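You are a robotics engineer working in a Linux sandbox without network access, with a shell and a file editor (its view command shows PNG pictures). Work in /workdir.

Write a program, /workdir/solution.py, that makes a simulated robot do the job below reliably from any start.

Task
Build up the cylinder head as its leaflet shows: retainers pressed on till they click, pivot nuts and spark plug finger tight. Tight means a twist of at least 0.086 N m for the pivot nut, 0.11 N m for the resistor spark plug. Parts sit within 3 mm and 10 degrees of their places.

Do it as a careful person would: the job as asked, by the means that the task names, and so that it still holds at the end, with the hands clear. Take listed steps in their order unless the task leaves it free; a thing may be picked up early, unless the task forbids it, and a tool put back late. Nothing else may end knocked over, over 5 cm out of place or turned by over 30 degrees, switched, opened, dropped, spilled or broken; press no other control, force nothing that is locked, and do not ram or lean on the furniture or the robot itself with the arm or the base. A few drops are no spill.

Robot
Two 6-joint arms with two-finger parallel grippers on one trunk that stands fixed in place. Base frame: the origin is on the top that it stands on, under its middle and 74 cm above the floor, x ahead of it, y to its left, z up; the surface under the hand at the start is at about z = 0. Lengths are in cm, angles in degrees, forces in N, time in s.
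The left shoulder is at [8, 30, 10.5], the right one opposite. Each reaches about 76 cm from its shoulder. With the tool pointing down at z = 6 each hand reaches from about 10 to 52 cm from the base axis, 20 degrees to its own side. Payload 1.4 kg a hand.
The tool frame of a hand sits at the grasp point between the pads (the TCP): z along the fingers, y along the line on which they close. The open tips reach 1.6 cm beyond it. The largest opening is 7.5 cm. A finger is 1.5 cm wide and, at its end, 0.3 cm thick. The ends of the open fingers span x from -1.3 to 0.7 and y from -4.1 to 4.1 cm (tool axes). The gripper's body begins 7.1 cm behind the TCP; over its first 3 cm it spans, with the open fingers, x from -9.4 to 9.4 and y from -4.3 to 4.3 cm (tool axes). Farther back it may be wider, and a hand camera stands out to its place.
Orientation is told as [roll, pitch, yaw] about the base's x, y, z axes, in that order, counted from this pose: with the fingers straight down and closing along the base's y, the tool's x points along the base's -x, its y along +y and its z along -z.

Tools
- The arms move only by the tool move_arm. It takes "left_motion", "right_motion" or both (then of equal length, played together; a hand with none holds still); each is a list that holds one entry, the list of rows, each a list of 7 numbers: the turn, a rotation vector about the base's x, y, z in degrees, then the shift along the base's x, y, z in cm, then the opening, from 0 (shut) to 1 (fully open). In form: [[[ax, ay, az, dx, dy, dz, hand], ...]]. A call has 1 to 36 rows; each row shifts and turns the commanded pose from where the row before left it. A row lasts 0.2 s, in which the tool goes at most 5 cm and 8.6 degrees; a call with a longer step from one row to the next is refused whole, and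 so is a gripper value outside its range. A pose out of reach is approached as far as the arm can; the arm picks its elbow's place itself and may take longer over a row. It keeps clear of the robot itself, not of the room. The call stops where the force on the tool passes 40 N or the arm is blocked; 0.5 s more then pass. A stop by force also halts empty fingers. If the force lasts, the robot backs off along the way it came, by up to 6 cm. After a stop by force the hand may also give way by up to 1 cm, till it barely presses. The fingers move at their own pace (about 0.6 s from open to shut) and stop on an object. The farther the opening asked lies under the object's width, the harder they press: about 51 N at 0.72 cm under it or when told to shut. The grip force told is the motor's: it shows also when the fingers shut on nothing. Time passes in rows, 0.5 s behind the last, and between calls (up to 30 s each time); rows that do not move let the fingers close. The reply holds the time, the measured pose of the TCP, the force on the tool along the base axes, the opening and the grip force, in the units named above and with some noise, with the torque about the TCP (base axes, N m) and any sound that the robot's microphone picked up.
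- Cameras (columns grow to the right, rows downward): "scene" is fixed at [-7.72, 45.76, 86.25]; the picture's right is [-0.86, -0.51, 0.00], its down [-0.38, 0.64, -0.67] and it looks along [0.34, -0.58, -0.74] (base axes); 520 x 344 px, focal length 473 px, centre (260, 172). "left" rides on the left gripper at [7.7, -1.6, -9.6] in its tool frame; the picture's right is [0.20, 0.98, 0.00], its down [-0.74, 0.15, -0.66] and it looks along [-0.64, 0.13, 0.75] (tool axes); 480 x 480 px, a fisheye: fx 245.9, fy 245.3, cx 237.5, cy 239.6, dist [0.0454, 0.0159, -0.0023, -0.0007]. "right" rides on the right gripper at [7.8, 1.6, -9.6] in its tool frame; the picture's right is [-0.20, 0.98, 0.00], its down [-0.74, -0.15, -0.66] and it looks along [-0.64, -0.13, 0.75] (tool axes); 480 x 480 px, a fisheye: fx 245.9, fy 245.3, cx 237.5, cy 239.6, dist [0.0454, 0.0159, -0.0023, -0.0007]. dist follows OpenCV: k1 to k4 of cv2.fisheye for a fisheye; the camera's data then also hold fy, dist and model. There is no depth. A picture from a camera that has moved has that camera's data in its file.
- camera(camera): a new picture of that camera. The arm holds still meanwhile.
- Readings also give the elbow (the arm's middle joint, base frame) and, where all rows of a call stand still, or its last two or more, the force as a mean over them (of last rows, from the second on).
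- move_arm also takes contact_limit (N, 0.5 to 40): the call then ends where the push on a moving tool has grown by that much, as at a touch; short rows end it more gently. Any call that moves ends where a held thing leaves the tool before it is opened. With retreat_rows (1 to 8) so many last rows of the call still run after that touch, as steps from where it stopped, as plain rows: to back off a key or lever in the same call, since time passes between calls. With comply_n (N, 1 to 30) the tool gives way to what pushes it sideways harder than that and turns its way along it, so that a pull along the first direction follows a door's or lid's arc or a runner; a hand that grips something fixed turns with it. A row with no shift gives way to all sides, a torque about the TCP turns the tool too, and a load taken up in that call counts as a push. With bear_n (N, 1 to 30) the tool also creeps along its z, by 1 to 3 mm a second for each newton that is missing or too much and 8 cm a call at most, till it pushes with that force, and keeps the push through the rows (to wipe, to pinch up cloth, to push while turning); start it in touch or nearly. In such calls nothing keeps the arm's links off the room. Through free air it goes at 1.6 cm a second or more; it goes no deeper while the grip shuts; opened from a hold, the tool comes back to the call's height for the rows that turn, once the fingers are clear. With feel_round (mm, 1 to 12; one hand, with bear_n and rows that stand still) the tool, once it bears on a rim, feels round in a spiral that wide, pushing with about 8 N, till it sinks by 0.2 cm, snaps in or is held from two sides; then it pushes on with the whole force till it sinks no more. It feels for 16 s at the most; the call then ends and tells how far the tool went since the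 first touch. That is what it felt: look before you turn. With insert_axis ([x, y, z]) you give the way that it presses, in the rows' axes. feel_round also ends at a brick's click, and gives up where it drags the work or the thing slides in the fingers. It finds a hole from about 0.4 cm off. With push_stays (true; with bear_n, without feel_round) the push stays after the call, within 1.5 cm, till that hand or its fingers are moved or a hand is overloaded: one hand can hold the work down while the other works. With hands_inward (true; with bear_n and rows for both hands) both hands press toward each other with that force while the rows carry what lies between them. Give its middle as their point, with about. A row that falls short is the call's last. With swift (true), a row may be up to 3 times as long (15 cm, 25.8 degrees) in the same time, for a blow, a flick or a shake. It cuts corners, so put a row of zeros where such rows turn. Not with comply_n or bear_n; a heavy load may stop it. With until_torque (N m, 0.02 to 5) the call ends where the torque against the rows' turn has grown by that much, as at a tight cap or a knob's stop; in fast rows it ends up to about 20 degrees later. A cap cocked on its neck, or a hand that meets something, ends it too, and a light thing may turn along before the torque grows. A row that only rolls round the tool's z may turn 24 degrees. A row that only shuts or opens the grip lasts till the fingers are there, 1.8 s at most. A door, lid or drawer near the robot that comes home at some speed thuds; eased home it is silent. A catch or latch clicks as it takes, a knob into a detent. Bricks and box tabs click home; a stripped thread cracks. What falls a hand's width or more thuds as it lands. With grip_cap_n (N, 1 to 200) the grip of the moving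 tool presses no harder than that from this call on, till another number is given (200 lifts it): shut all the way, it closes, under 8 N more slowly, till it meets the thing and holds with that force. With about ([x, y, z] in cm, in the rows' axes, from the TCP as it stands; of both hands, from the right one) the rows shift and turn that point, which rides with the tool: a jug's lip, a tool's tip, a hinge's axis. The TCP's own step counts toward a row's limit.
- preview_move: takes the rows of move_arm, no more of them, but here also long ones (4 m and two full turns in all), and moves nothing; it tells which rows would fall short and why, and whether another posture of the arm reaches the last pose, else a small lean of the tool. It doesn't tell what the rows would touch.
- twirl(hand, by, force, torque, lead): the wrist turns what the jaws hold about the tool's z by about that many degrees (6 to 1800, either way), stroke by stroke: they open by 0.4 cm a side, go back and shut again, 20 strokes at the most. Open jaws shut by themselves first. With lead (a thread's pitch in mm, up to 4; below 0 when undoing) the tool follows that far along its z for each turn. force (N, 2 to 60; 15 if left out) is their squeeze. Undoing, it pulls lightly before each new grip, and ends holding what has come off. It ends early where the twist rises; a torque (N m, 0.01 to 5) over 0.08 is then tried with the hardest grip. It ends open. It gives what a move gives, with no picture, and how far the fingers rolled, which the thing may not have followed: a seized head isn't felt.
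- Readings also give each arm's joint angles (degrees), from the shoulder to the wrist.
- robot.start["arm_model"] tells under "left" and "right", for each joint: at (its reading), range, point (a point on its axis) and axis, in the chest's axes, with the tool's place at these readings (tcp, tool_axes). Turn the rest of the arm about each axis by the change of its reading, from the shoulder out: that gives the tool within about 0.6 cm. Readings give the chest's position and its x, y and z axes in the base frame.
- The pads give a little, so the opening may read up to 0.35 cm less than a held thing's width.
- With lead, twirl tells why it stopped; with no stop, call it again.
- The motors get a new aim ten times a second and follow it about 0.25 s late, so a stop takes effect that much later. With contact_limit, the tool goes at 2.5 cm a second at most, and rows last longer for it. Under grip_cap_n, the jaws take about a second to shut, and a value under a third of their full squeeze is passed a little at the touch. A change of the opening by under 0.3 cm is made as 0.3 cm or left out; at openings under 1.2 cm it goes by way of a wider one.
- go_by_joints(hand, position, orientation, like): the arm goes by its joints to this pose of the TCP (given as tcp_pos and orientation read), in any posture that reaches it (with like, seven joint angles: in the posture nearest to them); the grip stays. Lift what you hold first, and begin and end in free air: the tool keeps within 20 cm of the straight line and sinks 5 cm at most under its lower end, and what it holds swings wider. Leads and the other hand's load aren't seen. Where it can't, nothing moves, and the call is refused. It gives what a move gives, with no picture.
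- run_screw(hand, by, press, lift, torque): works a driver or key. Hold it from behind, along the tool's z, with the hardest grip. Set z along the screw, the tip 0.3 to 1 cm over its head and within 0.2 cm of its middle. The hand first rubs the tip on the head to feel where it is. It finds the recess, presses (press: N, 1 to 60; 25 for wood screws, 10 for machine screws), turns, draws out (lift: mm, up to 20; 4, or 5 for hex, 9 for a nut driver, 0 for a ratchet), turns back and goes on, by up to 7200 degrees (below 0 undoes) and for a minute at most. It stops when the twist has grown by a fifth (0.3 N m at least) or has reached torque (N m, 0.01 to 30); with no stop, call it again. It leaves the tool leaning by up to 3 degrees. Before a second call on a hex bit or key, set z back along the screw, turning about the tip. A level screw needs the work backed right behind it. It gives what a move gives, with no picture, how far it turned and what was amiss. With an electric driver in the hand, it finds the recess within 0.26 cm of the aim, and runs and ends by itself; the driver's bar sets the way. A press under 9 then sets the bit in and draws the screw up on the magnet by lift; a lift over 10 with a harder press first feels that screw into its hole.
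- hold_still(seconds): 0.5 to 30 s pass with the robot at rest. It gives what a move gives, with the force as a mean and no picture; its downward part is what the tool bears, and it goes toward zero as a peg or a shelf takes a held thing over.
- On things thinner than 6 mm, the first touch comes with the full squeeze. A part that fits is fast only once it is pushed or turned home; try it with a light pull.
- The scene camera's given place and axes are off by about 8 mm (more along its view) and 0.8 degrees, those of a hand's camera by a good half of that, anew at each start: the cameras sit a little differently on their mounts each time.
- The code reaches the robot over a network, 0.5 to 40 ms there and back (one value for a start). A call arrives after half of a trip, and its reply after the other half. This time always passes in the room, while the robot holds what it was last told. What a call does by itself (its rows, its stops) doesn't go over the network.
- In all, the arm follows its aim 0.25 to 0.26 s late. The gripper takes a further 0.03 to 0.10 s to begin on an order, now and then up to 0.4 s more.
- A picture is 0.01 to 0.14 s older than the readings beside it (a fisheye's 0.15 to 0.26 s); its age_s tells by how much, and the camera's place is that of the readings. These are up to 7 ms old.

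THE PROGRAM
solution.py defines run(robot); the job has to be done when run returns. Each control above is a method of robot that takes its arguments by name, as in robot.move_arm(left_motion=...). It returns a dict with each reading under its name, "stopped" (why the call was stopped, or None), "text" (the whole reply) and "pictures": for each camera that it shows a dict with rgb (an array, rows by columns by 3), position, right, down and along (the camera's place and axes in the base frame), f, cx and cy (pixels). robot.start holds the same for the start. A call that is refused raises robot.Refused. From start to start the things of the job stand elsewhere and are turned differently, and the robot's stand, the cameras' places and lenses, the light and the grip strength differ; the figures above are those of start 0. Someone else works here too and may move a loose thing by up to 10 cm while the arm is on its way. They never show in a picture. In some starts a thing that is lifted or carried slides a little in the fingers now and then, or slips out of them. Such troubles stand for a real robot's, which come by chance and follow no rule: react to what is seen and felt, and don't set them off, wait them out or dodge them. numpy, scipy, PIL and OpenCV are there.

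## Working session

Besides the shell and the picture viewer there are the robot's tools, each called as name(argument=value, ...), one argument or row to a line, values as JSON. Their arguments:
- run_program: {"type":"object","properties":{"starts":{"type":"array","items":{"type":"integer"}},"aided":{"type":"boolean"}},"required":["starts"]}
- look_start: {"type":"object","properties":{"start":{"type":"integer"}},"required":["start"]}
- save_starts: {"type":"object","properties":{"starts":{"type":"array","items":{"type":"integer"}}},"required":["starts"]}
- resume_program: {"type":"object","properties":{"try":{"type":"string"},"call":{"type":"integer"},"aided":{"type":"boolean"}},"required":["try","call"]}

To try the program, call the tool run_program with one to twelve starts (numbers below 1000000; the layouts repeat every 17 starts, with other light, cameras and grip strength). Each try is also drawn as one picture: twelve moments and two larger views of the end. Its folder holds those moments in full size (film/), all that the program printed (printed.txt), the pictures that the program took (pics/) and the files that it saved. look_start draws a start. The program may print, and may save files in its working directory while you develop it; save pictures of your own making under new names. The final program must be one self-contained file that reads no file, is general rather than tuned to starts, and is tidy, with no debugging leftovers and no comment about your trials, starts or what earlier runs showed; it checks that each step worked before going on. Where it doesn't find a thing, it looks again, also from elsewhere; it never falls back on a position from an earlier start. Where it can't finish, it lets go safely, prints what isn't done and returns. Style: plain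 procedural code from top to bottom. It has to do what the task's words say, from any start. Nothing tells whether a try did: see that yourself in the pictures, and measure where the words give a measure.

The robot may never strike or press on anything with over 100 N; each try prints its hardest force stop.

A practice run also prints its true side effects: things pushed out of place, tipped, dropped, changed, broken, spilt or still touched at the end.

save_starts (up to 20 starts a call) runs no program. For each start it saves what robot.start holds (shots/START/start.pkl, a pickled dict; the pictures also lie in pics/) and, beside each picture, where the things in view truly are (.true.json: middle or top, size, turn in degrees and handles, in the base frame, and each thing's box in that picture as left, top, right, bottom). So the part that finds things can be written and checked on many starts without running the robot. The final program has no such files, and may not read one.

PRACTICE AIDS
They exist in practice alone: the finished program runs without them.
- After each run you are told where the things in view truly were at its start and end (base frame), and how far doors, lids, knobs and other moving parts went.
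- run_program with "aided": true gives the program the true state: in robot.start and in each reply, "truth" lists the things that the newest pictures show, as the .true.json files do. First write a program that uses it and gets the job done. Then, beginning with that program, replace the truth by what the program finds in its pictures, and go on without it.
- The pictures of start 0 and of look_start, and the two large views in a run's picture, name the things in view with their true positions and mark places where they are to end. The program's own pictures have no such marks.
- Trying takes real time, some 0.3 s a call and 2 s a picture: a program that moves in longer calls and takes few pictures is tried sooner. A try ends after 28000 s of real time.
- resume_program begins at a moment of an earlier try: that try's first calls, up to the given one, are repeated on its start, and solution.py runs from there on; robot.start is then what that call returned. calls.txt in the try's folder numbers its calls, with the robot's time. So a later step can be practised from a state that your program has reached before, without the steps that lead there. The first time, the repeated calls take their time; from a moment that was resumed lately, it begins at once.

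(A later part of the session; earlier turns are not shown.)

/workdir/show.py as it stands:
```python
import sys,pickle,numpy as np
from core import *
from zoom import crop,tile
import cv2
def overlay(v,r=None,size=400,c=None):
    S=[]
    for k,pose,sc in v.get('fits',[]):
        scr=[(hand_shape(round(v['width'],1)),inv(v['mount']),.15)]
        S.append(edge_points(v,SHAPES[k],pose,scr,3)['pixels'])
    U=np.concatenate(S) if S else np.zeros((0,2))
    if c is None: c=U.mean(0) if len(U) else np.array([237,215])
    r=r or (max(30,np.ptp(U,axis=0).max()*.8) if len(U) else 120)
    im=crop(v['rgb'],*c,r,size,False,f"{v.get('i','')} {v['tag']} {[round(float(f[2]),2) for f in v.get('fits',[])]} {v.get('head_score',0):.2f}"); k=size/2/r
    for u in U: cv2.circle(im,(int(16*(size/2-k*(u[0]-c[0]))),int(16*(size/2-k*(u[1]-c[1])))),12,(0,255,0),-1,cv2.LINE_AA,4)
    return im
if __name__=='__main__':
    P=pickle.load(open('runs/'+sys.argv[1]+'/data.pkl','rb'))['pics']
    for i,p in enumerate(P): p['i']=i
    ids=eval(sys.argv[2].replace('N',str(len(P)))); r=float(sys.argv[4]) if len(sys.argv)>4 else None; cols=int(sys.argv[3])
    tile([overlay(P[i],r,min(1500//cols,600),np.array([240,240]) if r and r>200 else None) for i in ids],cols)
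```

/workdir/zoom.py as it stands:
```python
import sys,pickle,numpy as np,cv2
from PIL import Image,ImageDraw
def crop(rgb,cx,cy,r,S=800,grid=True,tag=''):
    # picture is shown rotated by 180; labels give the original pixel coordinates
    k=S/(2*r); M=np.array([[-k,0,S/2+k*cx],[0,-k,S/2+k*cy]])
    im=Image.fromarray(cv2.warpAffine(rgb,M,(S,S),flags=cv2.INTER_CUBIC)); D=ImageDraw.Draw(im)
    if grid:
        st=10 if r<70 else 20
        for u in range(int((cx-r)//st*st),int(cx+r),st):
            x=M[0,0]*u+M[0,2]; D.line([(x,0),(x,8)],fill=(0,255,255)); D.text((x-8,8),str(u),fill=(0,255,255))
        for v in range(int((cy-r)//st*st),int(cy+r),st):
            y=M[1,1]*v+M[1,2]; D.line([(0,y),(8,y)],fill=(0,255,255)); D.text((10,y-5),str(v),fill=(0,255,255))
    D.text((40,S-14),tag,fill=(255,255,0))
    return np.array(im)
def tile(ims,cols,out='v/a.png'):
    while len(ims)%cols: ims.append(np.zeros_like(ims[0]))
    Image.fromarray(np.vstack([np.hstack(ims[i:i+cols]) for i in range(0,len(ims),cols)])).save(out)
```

```bash
cd /workdir && cat runs/015_start2/printed.txt | head -70
```

```text
left [0.75 0.76 0.72 0.68 0.69 0.74]
right [0.78 0.73 0.63 0.68 0.68 0.78]
left lean@pick 20 lean in part 20 -> goal0
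  seen 0.797748915952836
  seen 0.800337685058556 settle [ 0.02 -0.04  0.05]
  seen 0.7652172621304051 off [ 0.09  0.13 -0.05  0.    0.07  0.29]
  [39] closed on head [-17.26  -5.16   1.68] F [0.5, 0.1, 3.7] M [-0.02, 0.08, -0.02] w 6.58 31.0 
  in hand 0.7895406715141933 [ 0.49 -0.24 -0.33] [ 0.03  0.01 -0.09]
  head 0.7664475756088721 hand 0.7852333984689012 [-0.02 -0.01  0.07] part on head [-0.03 -0.09  7.06 -0.16 -0.31 -0.03]
  settle [-0.02 -0.04  0.09]
  head 0.76933698906161 hand 0.7886126128249488 [ 0.01  0.   -0.01] part on head [ 0.13  0.2   5.7   0.03 -0.09  0.2 ]
  settle [ 0.02 -0.06  0.06]
  head 0.7641482626631143 hand 0.7900905689468359 [ 0. -0. -0.] part on head [-0.02  0.06  5.85 -0.08  0.36  0.12]
  [54] part [-0.16  0.    3.99] z 12.41 tilt [ 0.71 -0.7 ] F [1.3, -1.5, 0.2] w 6.58 (np.float64(0.71), np.float64(0.76))
  [56] part [-0.17 -0.01  3.98] z 12.4 tilt [-0.37  0.03] F [1.1, -1.7, 5.0] w 6.58 (np.float64(0.71), np.float64(0.79))
  [58] part [0.04 0.04 2.74] z 11.16 tilt [ 0.33 -0.83] F [1.5, -2.5, 0.0] w 6.58 (np.float64(0.69), np.float64(0.79))
True
  [60] part [ 0.01 -0.01  0.03] z 8.45 tilt [-0.51 -0.06] F [1.7, -1.7, 2.6] w 6.58 (np.float64(0.63), np.float64(0.79))
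truth [([38.1, 6.0, 9.3], -90.0, 0, [8.5, 10.2])]
CKPT 2_guide call 63
left lean@pick 15 lean in part 15 -> goal0
  seen 0.588492065896771
  seen 0.6272248517551235 settle [0.07 0.01 0.06]
  seen 0.6426235573599236 off [-0.16  0.14 -0.12 -0.35  0.14  0.1 ]
  [72] closed on head [ 4.44 26.25  2.76] F [-0.1, -0.1, 1.9] M [0.05, 0.06, -0.02] w 1.99 18.3 
  in hand 0.7619754296553445 [ 0.59 -0.29 -0.15] [-0.3   0.11  0.1 ]
  head 0.7005493419818007 hand 0.5629753259696034 [ 0.3  -0.02  0.03] part on head [-0.26  0.06  5.26 -0.16 -2.4   0.07]
  settle [-0.01 -0.    0.  ]
  head 0.690965959367098 hand 0.5083628286974334 [ 0.05 -0.02 -0.03] part on head [-0.03 -0.01  4.25  0.13 -0.43  0.18]
  settle [0.03 0.01 0.03]
  head 0.688058285847652 hand 0.4856288803250887 [-0.   -0.01 -0.02] part on head [-0.02 -0.01  4.25  0.02 -1.42  0.23]
  [83] part [-0.04 -0.05  1.25] z 9.67 tilt [ 1.53 -0.14] F [1.2, -2.5, 1.2] w 1.99 (np.float64(0.71), np.float64(0.51))
  [85] part [ 0.28  0.13 -0.29] z 8.13 tilt [ 1.8  -0.78] F [1.3, -1.5, 0.6] w 1.99 (np.float64(0.72), np.float64(0.75))
True
  [87] part [ 0.27  0.11 -0.3 ] z 8.12 tilt [ 0.31 -0.62] F [1.6, 0.0, 1.8] w 1.99 (np.float64(0.73), np.float64(0.66))
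truth [([34.4, 3.9, 10.0], -130.0, 0, [8.5, 11.5]), ([47.4, 3.1, 1.5], -11.0, 0, [0.0, 3.0])]
CKPT 2_spring0 call 90
left lean@pick 15 lean in part 15 -> goal5
  seen 0.6747435422707211
  seen 0.7478376454647764 settle [ 0.07 -0.04  0.22]
  seen 0.6576550022884613 off [ 0.23 -0.14  0.15  0.76  0.41 -0.07]
  [98] closed on head [10.29 -2.98  2.46] F [1.2, -0.6, 0.2] M [0.02, -0.01, -0.03] w 2.02 18.0 
  in hand 0.6309862460870651 [ 0.32  0.58 -0.08] [-0.03  0.04 -0.01]
  head 0.7732630971095846 hand 0.4339678884942633 [-0.03  0.02 -0.01] part on head [ 0.1  -0.01  5.46  0.82  0.5  -0.53]
  settle [ 0.03  0.01 -0.06]
  head 0.7720965788039384 hand 0.45800209577960893 [ 0.02  0.   -0.02] part on head [0.19 0.01 4.26 1.13 0.19 0.3 ]
  settle [-0.02  0.04  0.09]
  head 0.7856024711016021 hand 0.45543541318959735 [ 0.04 -0.   -0.01] part on head [-0.08  0.    4.17  1.62  0.2  -0.32]
  [110] part [-0.06  0.11  1.06] z 9.48 tilt [0.9  0.01] F [2.3, -1.0, 0.1] w 2.02 (np.float64(0.75), np.float64(0.51))
  [112] part [-0.06  0.09  0.54] z 8.96 tilt [-0.73 -0.14] F [1.1, -1.6, 4.6] w 2.02 (np.float64(0.74), np.float64(0.56))
  [114] part [0.29 0.07 0.03] z 8.45 tilt [-2.44 -0.78] F [2.8, -1.4, 0.9] w 2.02 (np.float64(0.72), np.float64(0.55))
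True
  [116] part [ 0.31  0.06 -0.09] z 8.33 tilt [-0.54  0.17] F [-1.4, 1.3, -1.1] w 2.02 (np.float64(0.73), np.float64(0.44))
truth [([34.4, 3.9, 10.0], -130.0, 0, [8.5, 11.5]), ([34.5, 8.1, 10.0], 66.0, 0, [8.5, 11.5])]
CKPT 2_spring1 call 119
left lean@pick 15 lean in part 15 -> goal0
  seen 0.7916387186010785
  seen 0.8131650181207518 settle [-0.    0.01 -0.07]
  seen 0.7433530367835567 off [ 0.09  0.19 -0.24  0.15  0.27  0.1 ]
  [127] closed on head [-2.18 15.18  1.64] F [0.3, 1.2, 3.8] M [-0.01, 0.03, 0.0] w 1.94 29.3 
  in hand 0.7937619515732529 [ 0.13 -0.88 -0.04] [-0.1   0.06 -0.01]
  head 0.8026507160633894 hand 0.8085174547487028 [-0.02 -0.03  0.02] part on head [-0.02 -0.08  2.76  0.35  0.34 -0.12]
  settle [ 0.03 -0.03 -0.1 ]
  head 0.7912055140408581 hand 0.7896104774457464 [-0.05 -0.    0.04] part on head [ 0.06  0.05  1.71  1.12  1.68 -0.  ]
  settle [-0.01 -0.04  0.09]
  head 0.7935153011993388 hand 0.7840288188251414 [-0.04 -0.    0.05] part on head [ 0.06  0.02  1.58  0.05  0.04 -0.11]
CKPT 2_ret_over call 140
  [142] part [-0.05  0.08  1.01] z 12.01 tilt [-0.53  0.07] F [2.5, -1.6, 4.0] w 1.94 (np.float64(0.8), np.float64(0.79))
True
  [144] part [-0.04  0.09  1.01] z 12.01 tilt [-0.17 -0.03] F [-2.1, 1.5, 5.7] w 1.94 (np.float64(0.79), np.float64(0.76))
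```

```bash
cd /workdir && python3 - <<'EOF'
import pickle
from show import *
P=pickle.load(open('runs/015_start2/data.pkl','rb'))['pics']
for i,p in enumerate(P): p['i']=i; p['fits']=[f for f in p.get('fits',[]) if f[0]!='head']
n=len(P)
tile([overlay(P[i],42,375) for i in [n-12,n-11,n-10,n-9,n-8,n-6,n-5,n-1,n-24,n-22,n-19,n-15]],4)
EOF
```

```text
(no output)
```

View /workdir/v/a.png

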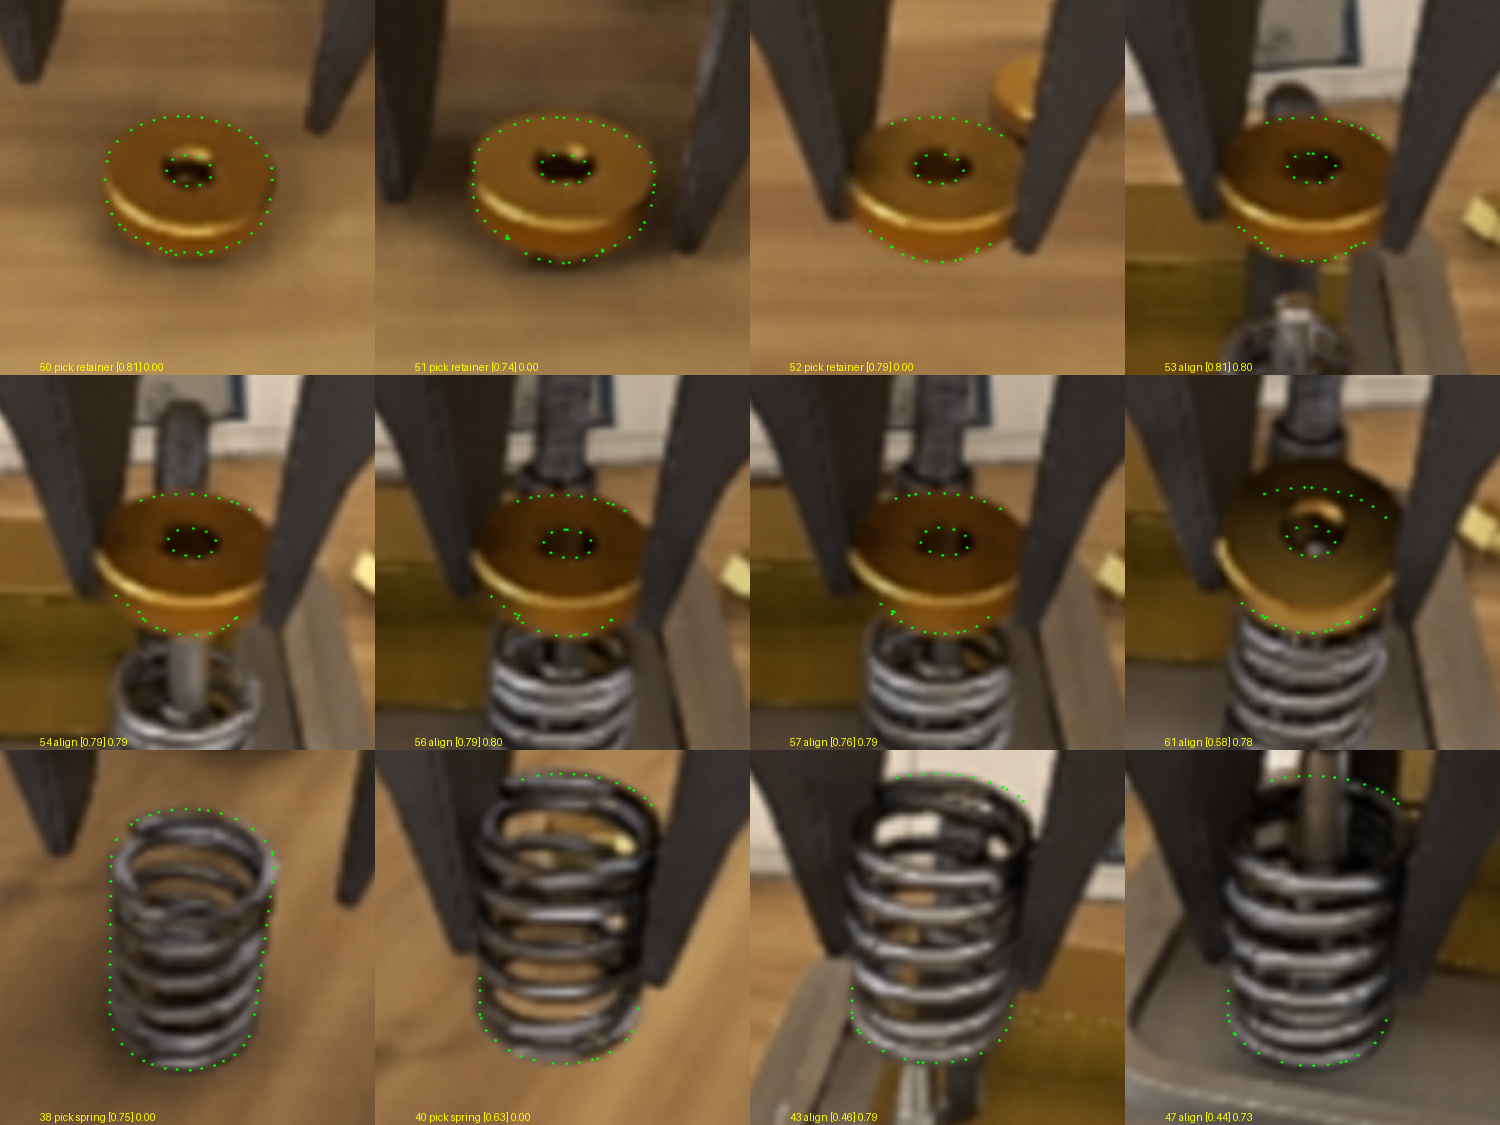

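```bash
cd /workdir && ls && wc -l src/*.py dv.py && cat build.sh
```

```text
__pycache__
ba.py
ba_fing.pkl
ba_fing.py
ba_head.pkl
ba_head.py
ba_parts.py
build.sh
cal1.pkl
cal1.py
cal2.py
ck
core.py
dev.py
dv.py
kin.py
models.py
mont.py
pics
pv.py
runs
sfm0.pkl
sfm0.py
shots
show.py
solution.py
src
start0
t1.py
t_plan.py
v
vis.py
zoom.py
  178 src/a_base.py
  133 src/b_shapes.py
  203 src/c_see.py
  193 src/d_move.py
   55 src/e_survey.py
   34 src/f_handle.py
   99 src/g_plan.py
  156 dv.py
 1051 total
#!/bin/bash
cd /workdir && cat src/[a-z]_*.py > core.py
```

```bash
cd /workdir && cat src/a_base.py src/b_shapes.py
```

```text
"""Builds up the cylinder head as its leaflet shows.

Lengths are in cm and angles in degrees. A pose is a 4 x 4 matrix.
"""
from functools import lru_cache

import cv2
import numpy as np
from numpy.linalg import inv, norm
from scipy.spatial import ConvexHull, cKDTree

HANDS = ("left", "right")
JOB = {}
ARM = {}
THINGS = []


# ---------------------------------------------------------------- poses

def at(x=0.0, y=0.0, z=0.0):
    pose = np.tile(np.eye(4), np.broadcast(x, y, z).shape + (1, 1))
    pose[..., 0, 3], pose[..., 1, 3], pose[..., 2, 3] = x, y, z
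    return pose


def about(axis, angle):
    i, j = (axis + 1) % 3, (axis + 2) % 3
    cos, sin = np.cos(np.radians(angle)), np.sin(np.radians(angle))
    pose = np.tile(np.eye(4), np.shape(angle) + (1, 1))
    pose[..., i, i], pose[..., i, j], pose[..., j, i], pose[..., j, j] = cos, -sin, sin, cos
    return pose


def rx(angle):
    return about(0, angle)


def ry(angle):
    return about(1, angle)


def rz(angle):
    return about(2, angle)


def from_step(step):
    """The pose of a shift and a rotation vector."""
    pose = at(*step[:3])
    pose[:3, :3] = cv2.Rodrigues(np.radians(step[3:]))[0]
    return pose


def to_step(pose):
    return np.r_[pose[:3, 3], np.degrees(cv2.Rodrigues(pose[:3, :3].copy())[0][:, 0])]


def from_axes(position, axes):
    u, _, v = np.linalg.svd(np.array(axes, float).T)
    pose = at(*position)
    pose[:3, :3] = u @ v
    return pose


def carry(pose, points):
    return np.asarray(points) @ pose[..., :3, :3].swapaxes(-1, -2) + pose[..., None, :3, 3]


def unit(vectors):
    return vectors / (norm(vectors, axis=-1, keepdims=True) + 1e-12)


def between(start, end, count):
    """Poses along the straight way from start (left out) to end."""
    step = to_step(inv(start) @ end)
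    return np.array([start @ from_step(step * k / count) for k in range(1, count + 1)])


def downward(yaw, lean=0.0):
    """Fingers down and leaning away from the camera's side by lean, the whole turned by yaw."""
    return rz(yaw) @ ry(180 - np.asarray(lean))


# ---------------------------------------------------------------- the arms' geometry

def learn_arm(hand, start):
    """Reduces the arm's model to a base, three links in a plane and a wrist."""
    model, used = start["arm_model"][hand], [0, 1, 3, 4, 5, 6]
    chest = np.array(start["chest position"])
    points, axes = np.array(model["point"])[used] + chest, unit(np.array(model["axis"])[used])
    tool = from_axes(model["tcp"] + chest, model["tool_axes"])
    wrist = points[4] + axes[4] * np.linalg.lstsq(np.c_[axes[4], -axes[5]], points[5] - points[4], rcond=None)[0][0]
    outward = unit(np.array([axes[1, 1], -axes[1, 0]]))
    plane = np.array([[(p[:2] - points[0, :2]) @ outward, p[2]] for p in (*points[1:4], wrist)])
    arm = ARM[hand] = dict(base=points[0, :2], shoulder=plane[0], links=norm(np.diff(plane, axis=0), axis=1),
                           tip=at(*carry(inv(tool), [wrist])[0] * -1), grip=1.0, held=None, lag=np.zeros(6))
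    sign = np.sign([axes[0, 2], 1, 1, 1, axes[4] @ np.r_[outward, 0], axes[5] @ tool[:3, 2]])
    limits = read_joints(hand, tool)[:, None] + sign[:, None] * (np.array(model["range"]) - np.c_[model["at"]])[used]
    arm["limits"] = np.sort(limits, axis=1)


def read_pose(hand, joints):
    """The tool's pose as the robot reckons it from its joints."""
    arm, joints = ARM[hand], np.asarray(joints)
    slopes = np.cumsum(joints[..., 1:4], axis=-1)
    out = arm["shoulder"][0] + np.sin(np.radians(slopes)) @ arm["links"]
    up = arm["shoulder"][1] + np.cos(np.radians(slopes)) @ arm["links"]
    return (at(*arm["base"]) @ rz(joints[..., 0]) @ at(out, 0, up) @ ry(slopes[..., 2])
            @ rx(-joints[..., 4]) @ rz(joints[..., 5]) @ arm["tip"])


def read_joints(hand, pose):
    """The inverse of read_pose; not a number where the pose is too far."""
    arm = ARM[hand]
    wrist = at(*-arm["base"]) @ pose @ inv(arm["tip"])
    yaw = np.arctan2(wrist[..., 1, 3], wrist[..., 0, 3])
    wrist = rz(-np.degrees(yaw)) @ wrist
    slope = np.arctan2(wrist[..., 0, 2], wrist[..., 2, 2]) % (2 * np.pi)
    level = ry(-np.degrees(slope)) @ wrist
    upper, fore, last = arm["links"]
    out = wrist[..., 0, 3] - last * np.sin(slope) - arm["shoulder"][0]
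    up = wrist[..., 2, 3] - last * np.cos(slope) - arm["shoulder"][1]
    cos = (out ** 2 + up ** 2 - upper ** 2 - fore ** 2) / (2 * upper * fore)
    elbow = np.arccos(np.where(abs(cos) < 1, cos, np.nan))
    shoulder = np.arctan2(out, up) - np.arctan2(fore * np.sin(elbow), upper + fore * np.cos(elbow))
    return np.degrees(np.stack([yaw, shoulder, elbow, slope - shoulder - elbow, np.arcsin(wrist[..., 1, 2].clip(-1, 1)),
                                np.arctan2(-level[..., 0, 1], level[..., 0, 0])], axis=-1))


def errors_of(hand, state):
    """An arm's joint offsets, base error and tool error in the calibration's state."""
    own = state[18 * HANDS.index(hand):]
    base = at(*ARM[hand]["base"])
    return own[:6], base @ from_step(own[6:12]) @ inv(base), from_step(own[12:18])


def true_pose(hand, joints, state=None):
    offsets, base, tool = errors_of(hand, JOB["state"] if state is None else state)
    return base @ read_pose(hand, joints + offsets) @ tool


def joints_for(hand, pose):
    offsets, base, tool = errors_of(hand, JOB["state"])
    return read_joints(hand, inv(base) @ pose @ inv(tool)) - offsets


def leeway(hand, joints):
    """How far the joints are from the nearest of their limits."""
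    limits = ARM[hand]["limits"]
    return np.nan_to_num(np.minimum(joints - limits[:, 0], limits[:, 1] - joints).min(axis=-1), nan=-99)


def joints_now(hand):
    roll, pitch, yaw = JOB["reply"][hand + "_orientation"]
    return read_joints(hand, at(*JOB["reply"][hand + "_tcp_pos"]) @ rz(yaw) @ ry(pitch) @ rx(roll) @ ry(180))


def tool_now(hand):
    return true_pose(hand, joints_now(hand))


def width_now(hand):
    return JOB["reply"][hand + "_grip_width"]


def head_pose(state=None):
    x, y, yaw = (JOB["state"] if state is None else state)[36:]
    return at(x, y) @ rz(yaw)


def calibrate(misfit, weight):
    """Takes one more measurement into the estimate of both arms' errors and the head's place."""
    before, state = JOB["state"], JOB["state"].copy()
    for _ in range(3):
        now = misfit(state)
        slope = np.array([misfit(state + 1e-3 * e) - now for e in np.eye(len(state))]).T * 1e3
        known = JOB["known"] + slope.T @ weight @ slope
        state = state - np.linalg.solve(known, slope.T @ weight @ now + JOB["known"] @ (state - before))
    JOB.update(state=state, known=known)


# ---------------------------------------------------------------- shapes

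UNSEEN, ANY, DARK, GREY, BRASS = range(5)
DECK = 8.42
STUD_TOP = 13.94
SIDES = (-2.1, 2.1)
VALVE_X, ROD_X, PLUG_X = -2.5, 2.0, -7.2
ROD_LENGTH = 11.5
MOUNT = {
    "left": from_axes([7.8, -1.6, -9.65], [[0.203, 0.979, 0], [-0.738, 0.153, -0.657], [-0.643, 0.133, 0.754]]),
    "right": from_axes([7.8, 1.6, -9.65], [[-0.203, 0.979, 0], [-0.738, -0.153, -0.657], [-0.643, -0.133, 0.754]]),
}


def ring(radius, z, x=0.0, y=0.0, corners=20):
    angle = np.arange(corners) * 2 * np.pi / corners
    return np.c_[x + radius * np.cos(angle), y + radius * np.sin(angle), np.full(corners, z)]


def drum(radius, low, high, x=0.0, y=0.0, corners=20):
    return np.r_[ring(radius, low, x, y, corners), ring(radius, high, x, y, corners)]


def block(x0, x1, y0, y1, z0, z1):
    return np.array([[x, y, z] for x in (x0, x1) for y in (y0, y1) for z in (z0, z1)], float)


def rounded(x0, x1, half, radius, z):
    centres = [(x1 - radius, half - radius), (x0 + radius, half - radius),
               (x0 + radius, radius - half), (x1 - radius, radius - half)]
    return np.concatenate([np.roll(ring(radius, z, x, y, 24), -6 * k, axis=0)[:7] for k, (x, y) in enumerate(centres)])


def shape(solids, loops=()):
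    """Convex solids (corners, look of the outline, look of the creases) and flat loops (corners, look)."""
    ends, normals, looks, owners, planes = [], [], [], [], []
    for owner, (corners, outline, crease) in enumerate(solids):
        hull = ConvexHull(corners)
        for i, neighbours in enumerate(hull.neighbors):
            for k, j in enumerate(neighbours):
                bend = hull.equations[i, :3] @ hull.equations[j, :3]
                if j > i and bend < 0.99999:
                    ends.append(corners[np.delete(hull.simplices[i], k)])
                    normals.append(hull.equations[[i, j], :3])
                    looks.append([outline, crease if bend < 0.75 else UNSEEN])
                    owners.append(owner)
        planes.append(hull.equations[np.unique(hull.equations.round(5), axis=0, return_index=True)[1]])
    for corners, look in loops:
        normal = unit(np.cross(corners[1] - corners[0], corners[len(corners) // 2] - corners[0]))
        for pair in zip(corners, np.roll(corners, -1, axis=0)):
            ends.append(pair)
            normals.append([normal, normal])
            looks.append([UNSEEN, look])
            owners.append(-1)
    dots = np.concatenate([np.linspace(a, b, int(norm(b - a) / 0.5) + 2) for a, b in ends])
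    return dict(ends=np.array(ends), normals=np.array(normals), looks=np.array(looks), owners=np.array(owners),
                planes=np.concatenate(planes), firsts=np.cumsum([0] + [len(p) for p in planes[:-1]]),
                outlines=np.array([solid[1] for solid in solids]), corners=np.concatenate([s[0] for s in solids]),
                dots=dots[np.unique((dots / 0.45).round(), axis=0, return_index=True)[1]])


def head_shape():
    """Origin on the table between the studs, x toward the holes for the push rods."""
    top = rounded(-8.8, 4.4, 5.5, 1.4, DECK)
    solids = [(np.r_[top, top - [0, 0, 0.25]], UNSEEN, UNSEEN),
              (np.r_[rounded(-8.7, 4.3, 5.4, 1.4, DECK - 0.1), rounded(-8.7, 4.3, 5.4, 1.4, 2.4)], UNSEEN, UNSEEN),
              (block(-9.15, 5.1, -6.55, 6.55, 0, 1), GREY, UNSEEN)]
    loops = [(top, GREY), (ring(0.71, DECK, PLUG_X), DARK), (ring(1.3, DECK, PLUG_X, corners=28), ANY),
             (rounded(-4.19, 3.46, 4.18, 1, DECK + 0.45), ANY)]
    for y in SIDES:
        solids += [(drum(0.58, DECK, 12.29, 0, y), DARK, UNSEEN), (drum(0.415, 12.29, STUD_TOP, 0, y), DARK, UNSEEN),
                   (drum(0.745, DECK, 9.09, VALVE_X, y), ANY, UNSEEN), (drum(0.3, DECK, 10.5, VALVE_X, y), ANY, UNSEEN),
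                   (drum(0.26, 10.5, 12.31, VALVE_X, y), ANY, UNSEEN)]
        loops.append((ring(0.418, DECK, ROD_X, y), DARK))
    return shape(solids, loops)


def guide_shape():
    """Origin between the holes for the studs, x toward the channel."""
    solids = [(block(-0.96, 0.965, -3.31, 3.31, 0, 0.21), BRASS, UNSEEN),
              (block(0.965, 3.035, -3.31, 3.31, 1.36, 1.61), BRASS, ANY),
              (block(0.965, 1.165, -3.31, 3.31, 0, 1.36), BRASS, UNSEEN),
              (block(2.835, 3.035, -3.31, 3.31, 0, 1.36), BRASS, UNSEEN)]
    return shape(solids, [(ring(0.64, 0.21, 0, y), ANY) for y in SIDES] + [(ring(0.376, 1.61, ROD_X, y), DARK) for y in SIDES])


def rocker_shape():
    """Origin under the hole, x toward the dome for the push rod."""
    half = np.r_[ring(0.93, 0, ROD_X, corners=16)[:5], [[-1.2, 0.97, 0], [-3.29, 0.67, 0]]]
    plate = np.r_[half, half * [1, -1, 1]]
    solids = [(np.r_[plate + [0, 0, 0.47], plate + [0, 0, 0.7]], GREY, UNSEEN),
              (np.r_[ring(0.6, 0.7, ROD_X), ring(0.45, 1.0, ROD_X), ring(0.18, 1.2, ROD_X)], GREY, UNSEEN),
              (block(-3.19, -2.09, -0.55, 0.55, 0.1, 0.47), GREY, UNSEEN)]
    wall = [(-1.19, 0.7), (-1.19, 1.3), (-0.75, 1.7), (0.55, 1.7), (2.04, 1.1), (2.04, 0.7)]
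    solids += [(np.array([[x, side * y, z] for x, z in wall for y in (0.8, 0.97)]), GREY, UNSEEN) for side in (1, -1)]
    return shape(solids, [(ring(0.476, 0.7), ANY)])


def rod_shape():
    end = np.r_[ring(0.1, 0.02, corners=12), ring(0.23, 0.1, corners=12), ring(0.3, 0.3, corners=12)]
    return shape([(np.r_[end, [0, 0, ROD_LENGTH] - end], ANY, UNSEEN)])


SHAPES = {
    "head": head_shape(),
    "guide": guide_shape(),
    "rocker": rocker_shape(),
    "rod": rod_shape(),
    "spring": shape([(drum(1.02, 0.05, 2.95), GREY, UNSEEN)]),
    "retainer": shape([(drum(1.1, 0.5, 0.9), BRASS, UNSEEN), (drum(0.7, 0, 0.5), BRASS, UNSEEN)], [(ring(0.3, 0.9), ANY)]),
    "nut": shape([(carry(rz(30), drum(0.866, 1.16, 2.36, corners=6)), BRASS, ANY),
                  (np.r_[ring(0.57, 0), drum(0.665, 0.3, 1.16)], BRASS, UNSEEN)],
                 [(ring(0.425, 0)[::-1], DARK), (ring(0.425, 2.36), DARK)]),
    "plug": shape([(drum(0.69, 0, 1.19), DARK, UNSEEN), (drum(1.015, 1.19, 1.95), ANY, UNSEEN),
                   (drum(1.03, 1.95, 3.05), UNSEEN, UNSEEN), (np.r_[ring(0.65, 3.05), ring(0.59, 6.38)], GREY, UNSEEN),
                   (drum(0.23, 6.38, 7.3), ANY, UNSEEN)]),
}


@lru_cache(128)
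def hand_shape(width):
    """The gripper in the tool's frame at an opening, with its camera."""
    def section(z, front, back, inner, outer, outer_back):
        return np.array([[front, inner, z], [front, outer, z], [back, inner, z], [back, outer_back, z]])

    tip, middle = section(1.455, 0.603, -0.575, 0.008, 0.289, 0.289), section(-0.943, 0.561, -2.654, 0.069, 0.707, 0.5)
    root = section(-5.1, 0.632, -6.469, 0.36, 2.339, 1.5)
    finger = [(np.r_[tip, middle], DARK), (np.r_[middle, root], DARK), (block(-6, 0.9, 0.1, 2.6, -7.4, -4.8), UNSEEN)]
    solids = [((corners + [0, width / 2, 0]) * [1, side, 1], look, UNSEEN) for side in (1, -1) for corners, look in finger]
    return shape(solids + [(block(-9.4, 0.6, -4.6, 4.6, -10, -6.6), UNSEEN, UNSEEN),
                           (drum(2.833, -17, -9.8, -4.4, corners=40), DARK, UNSEEN)])
```

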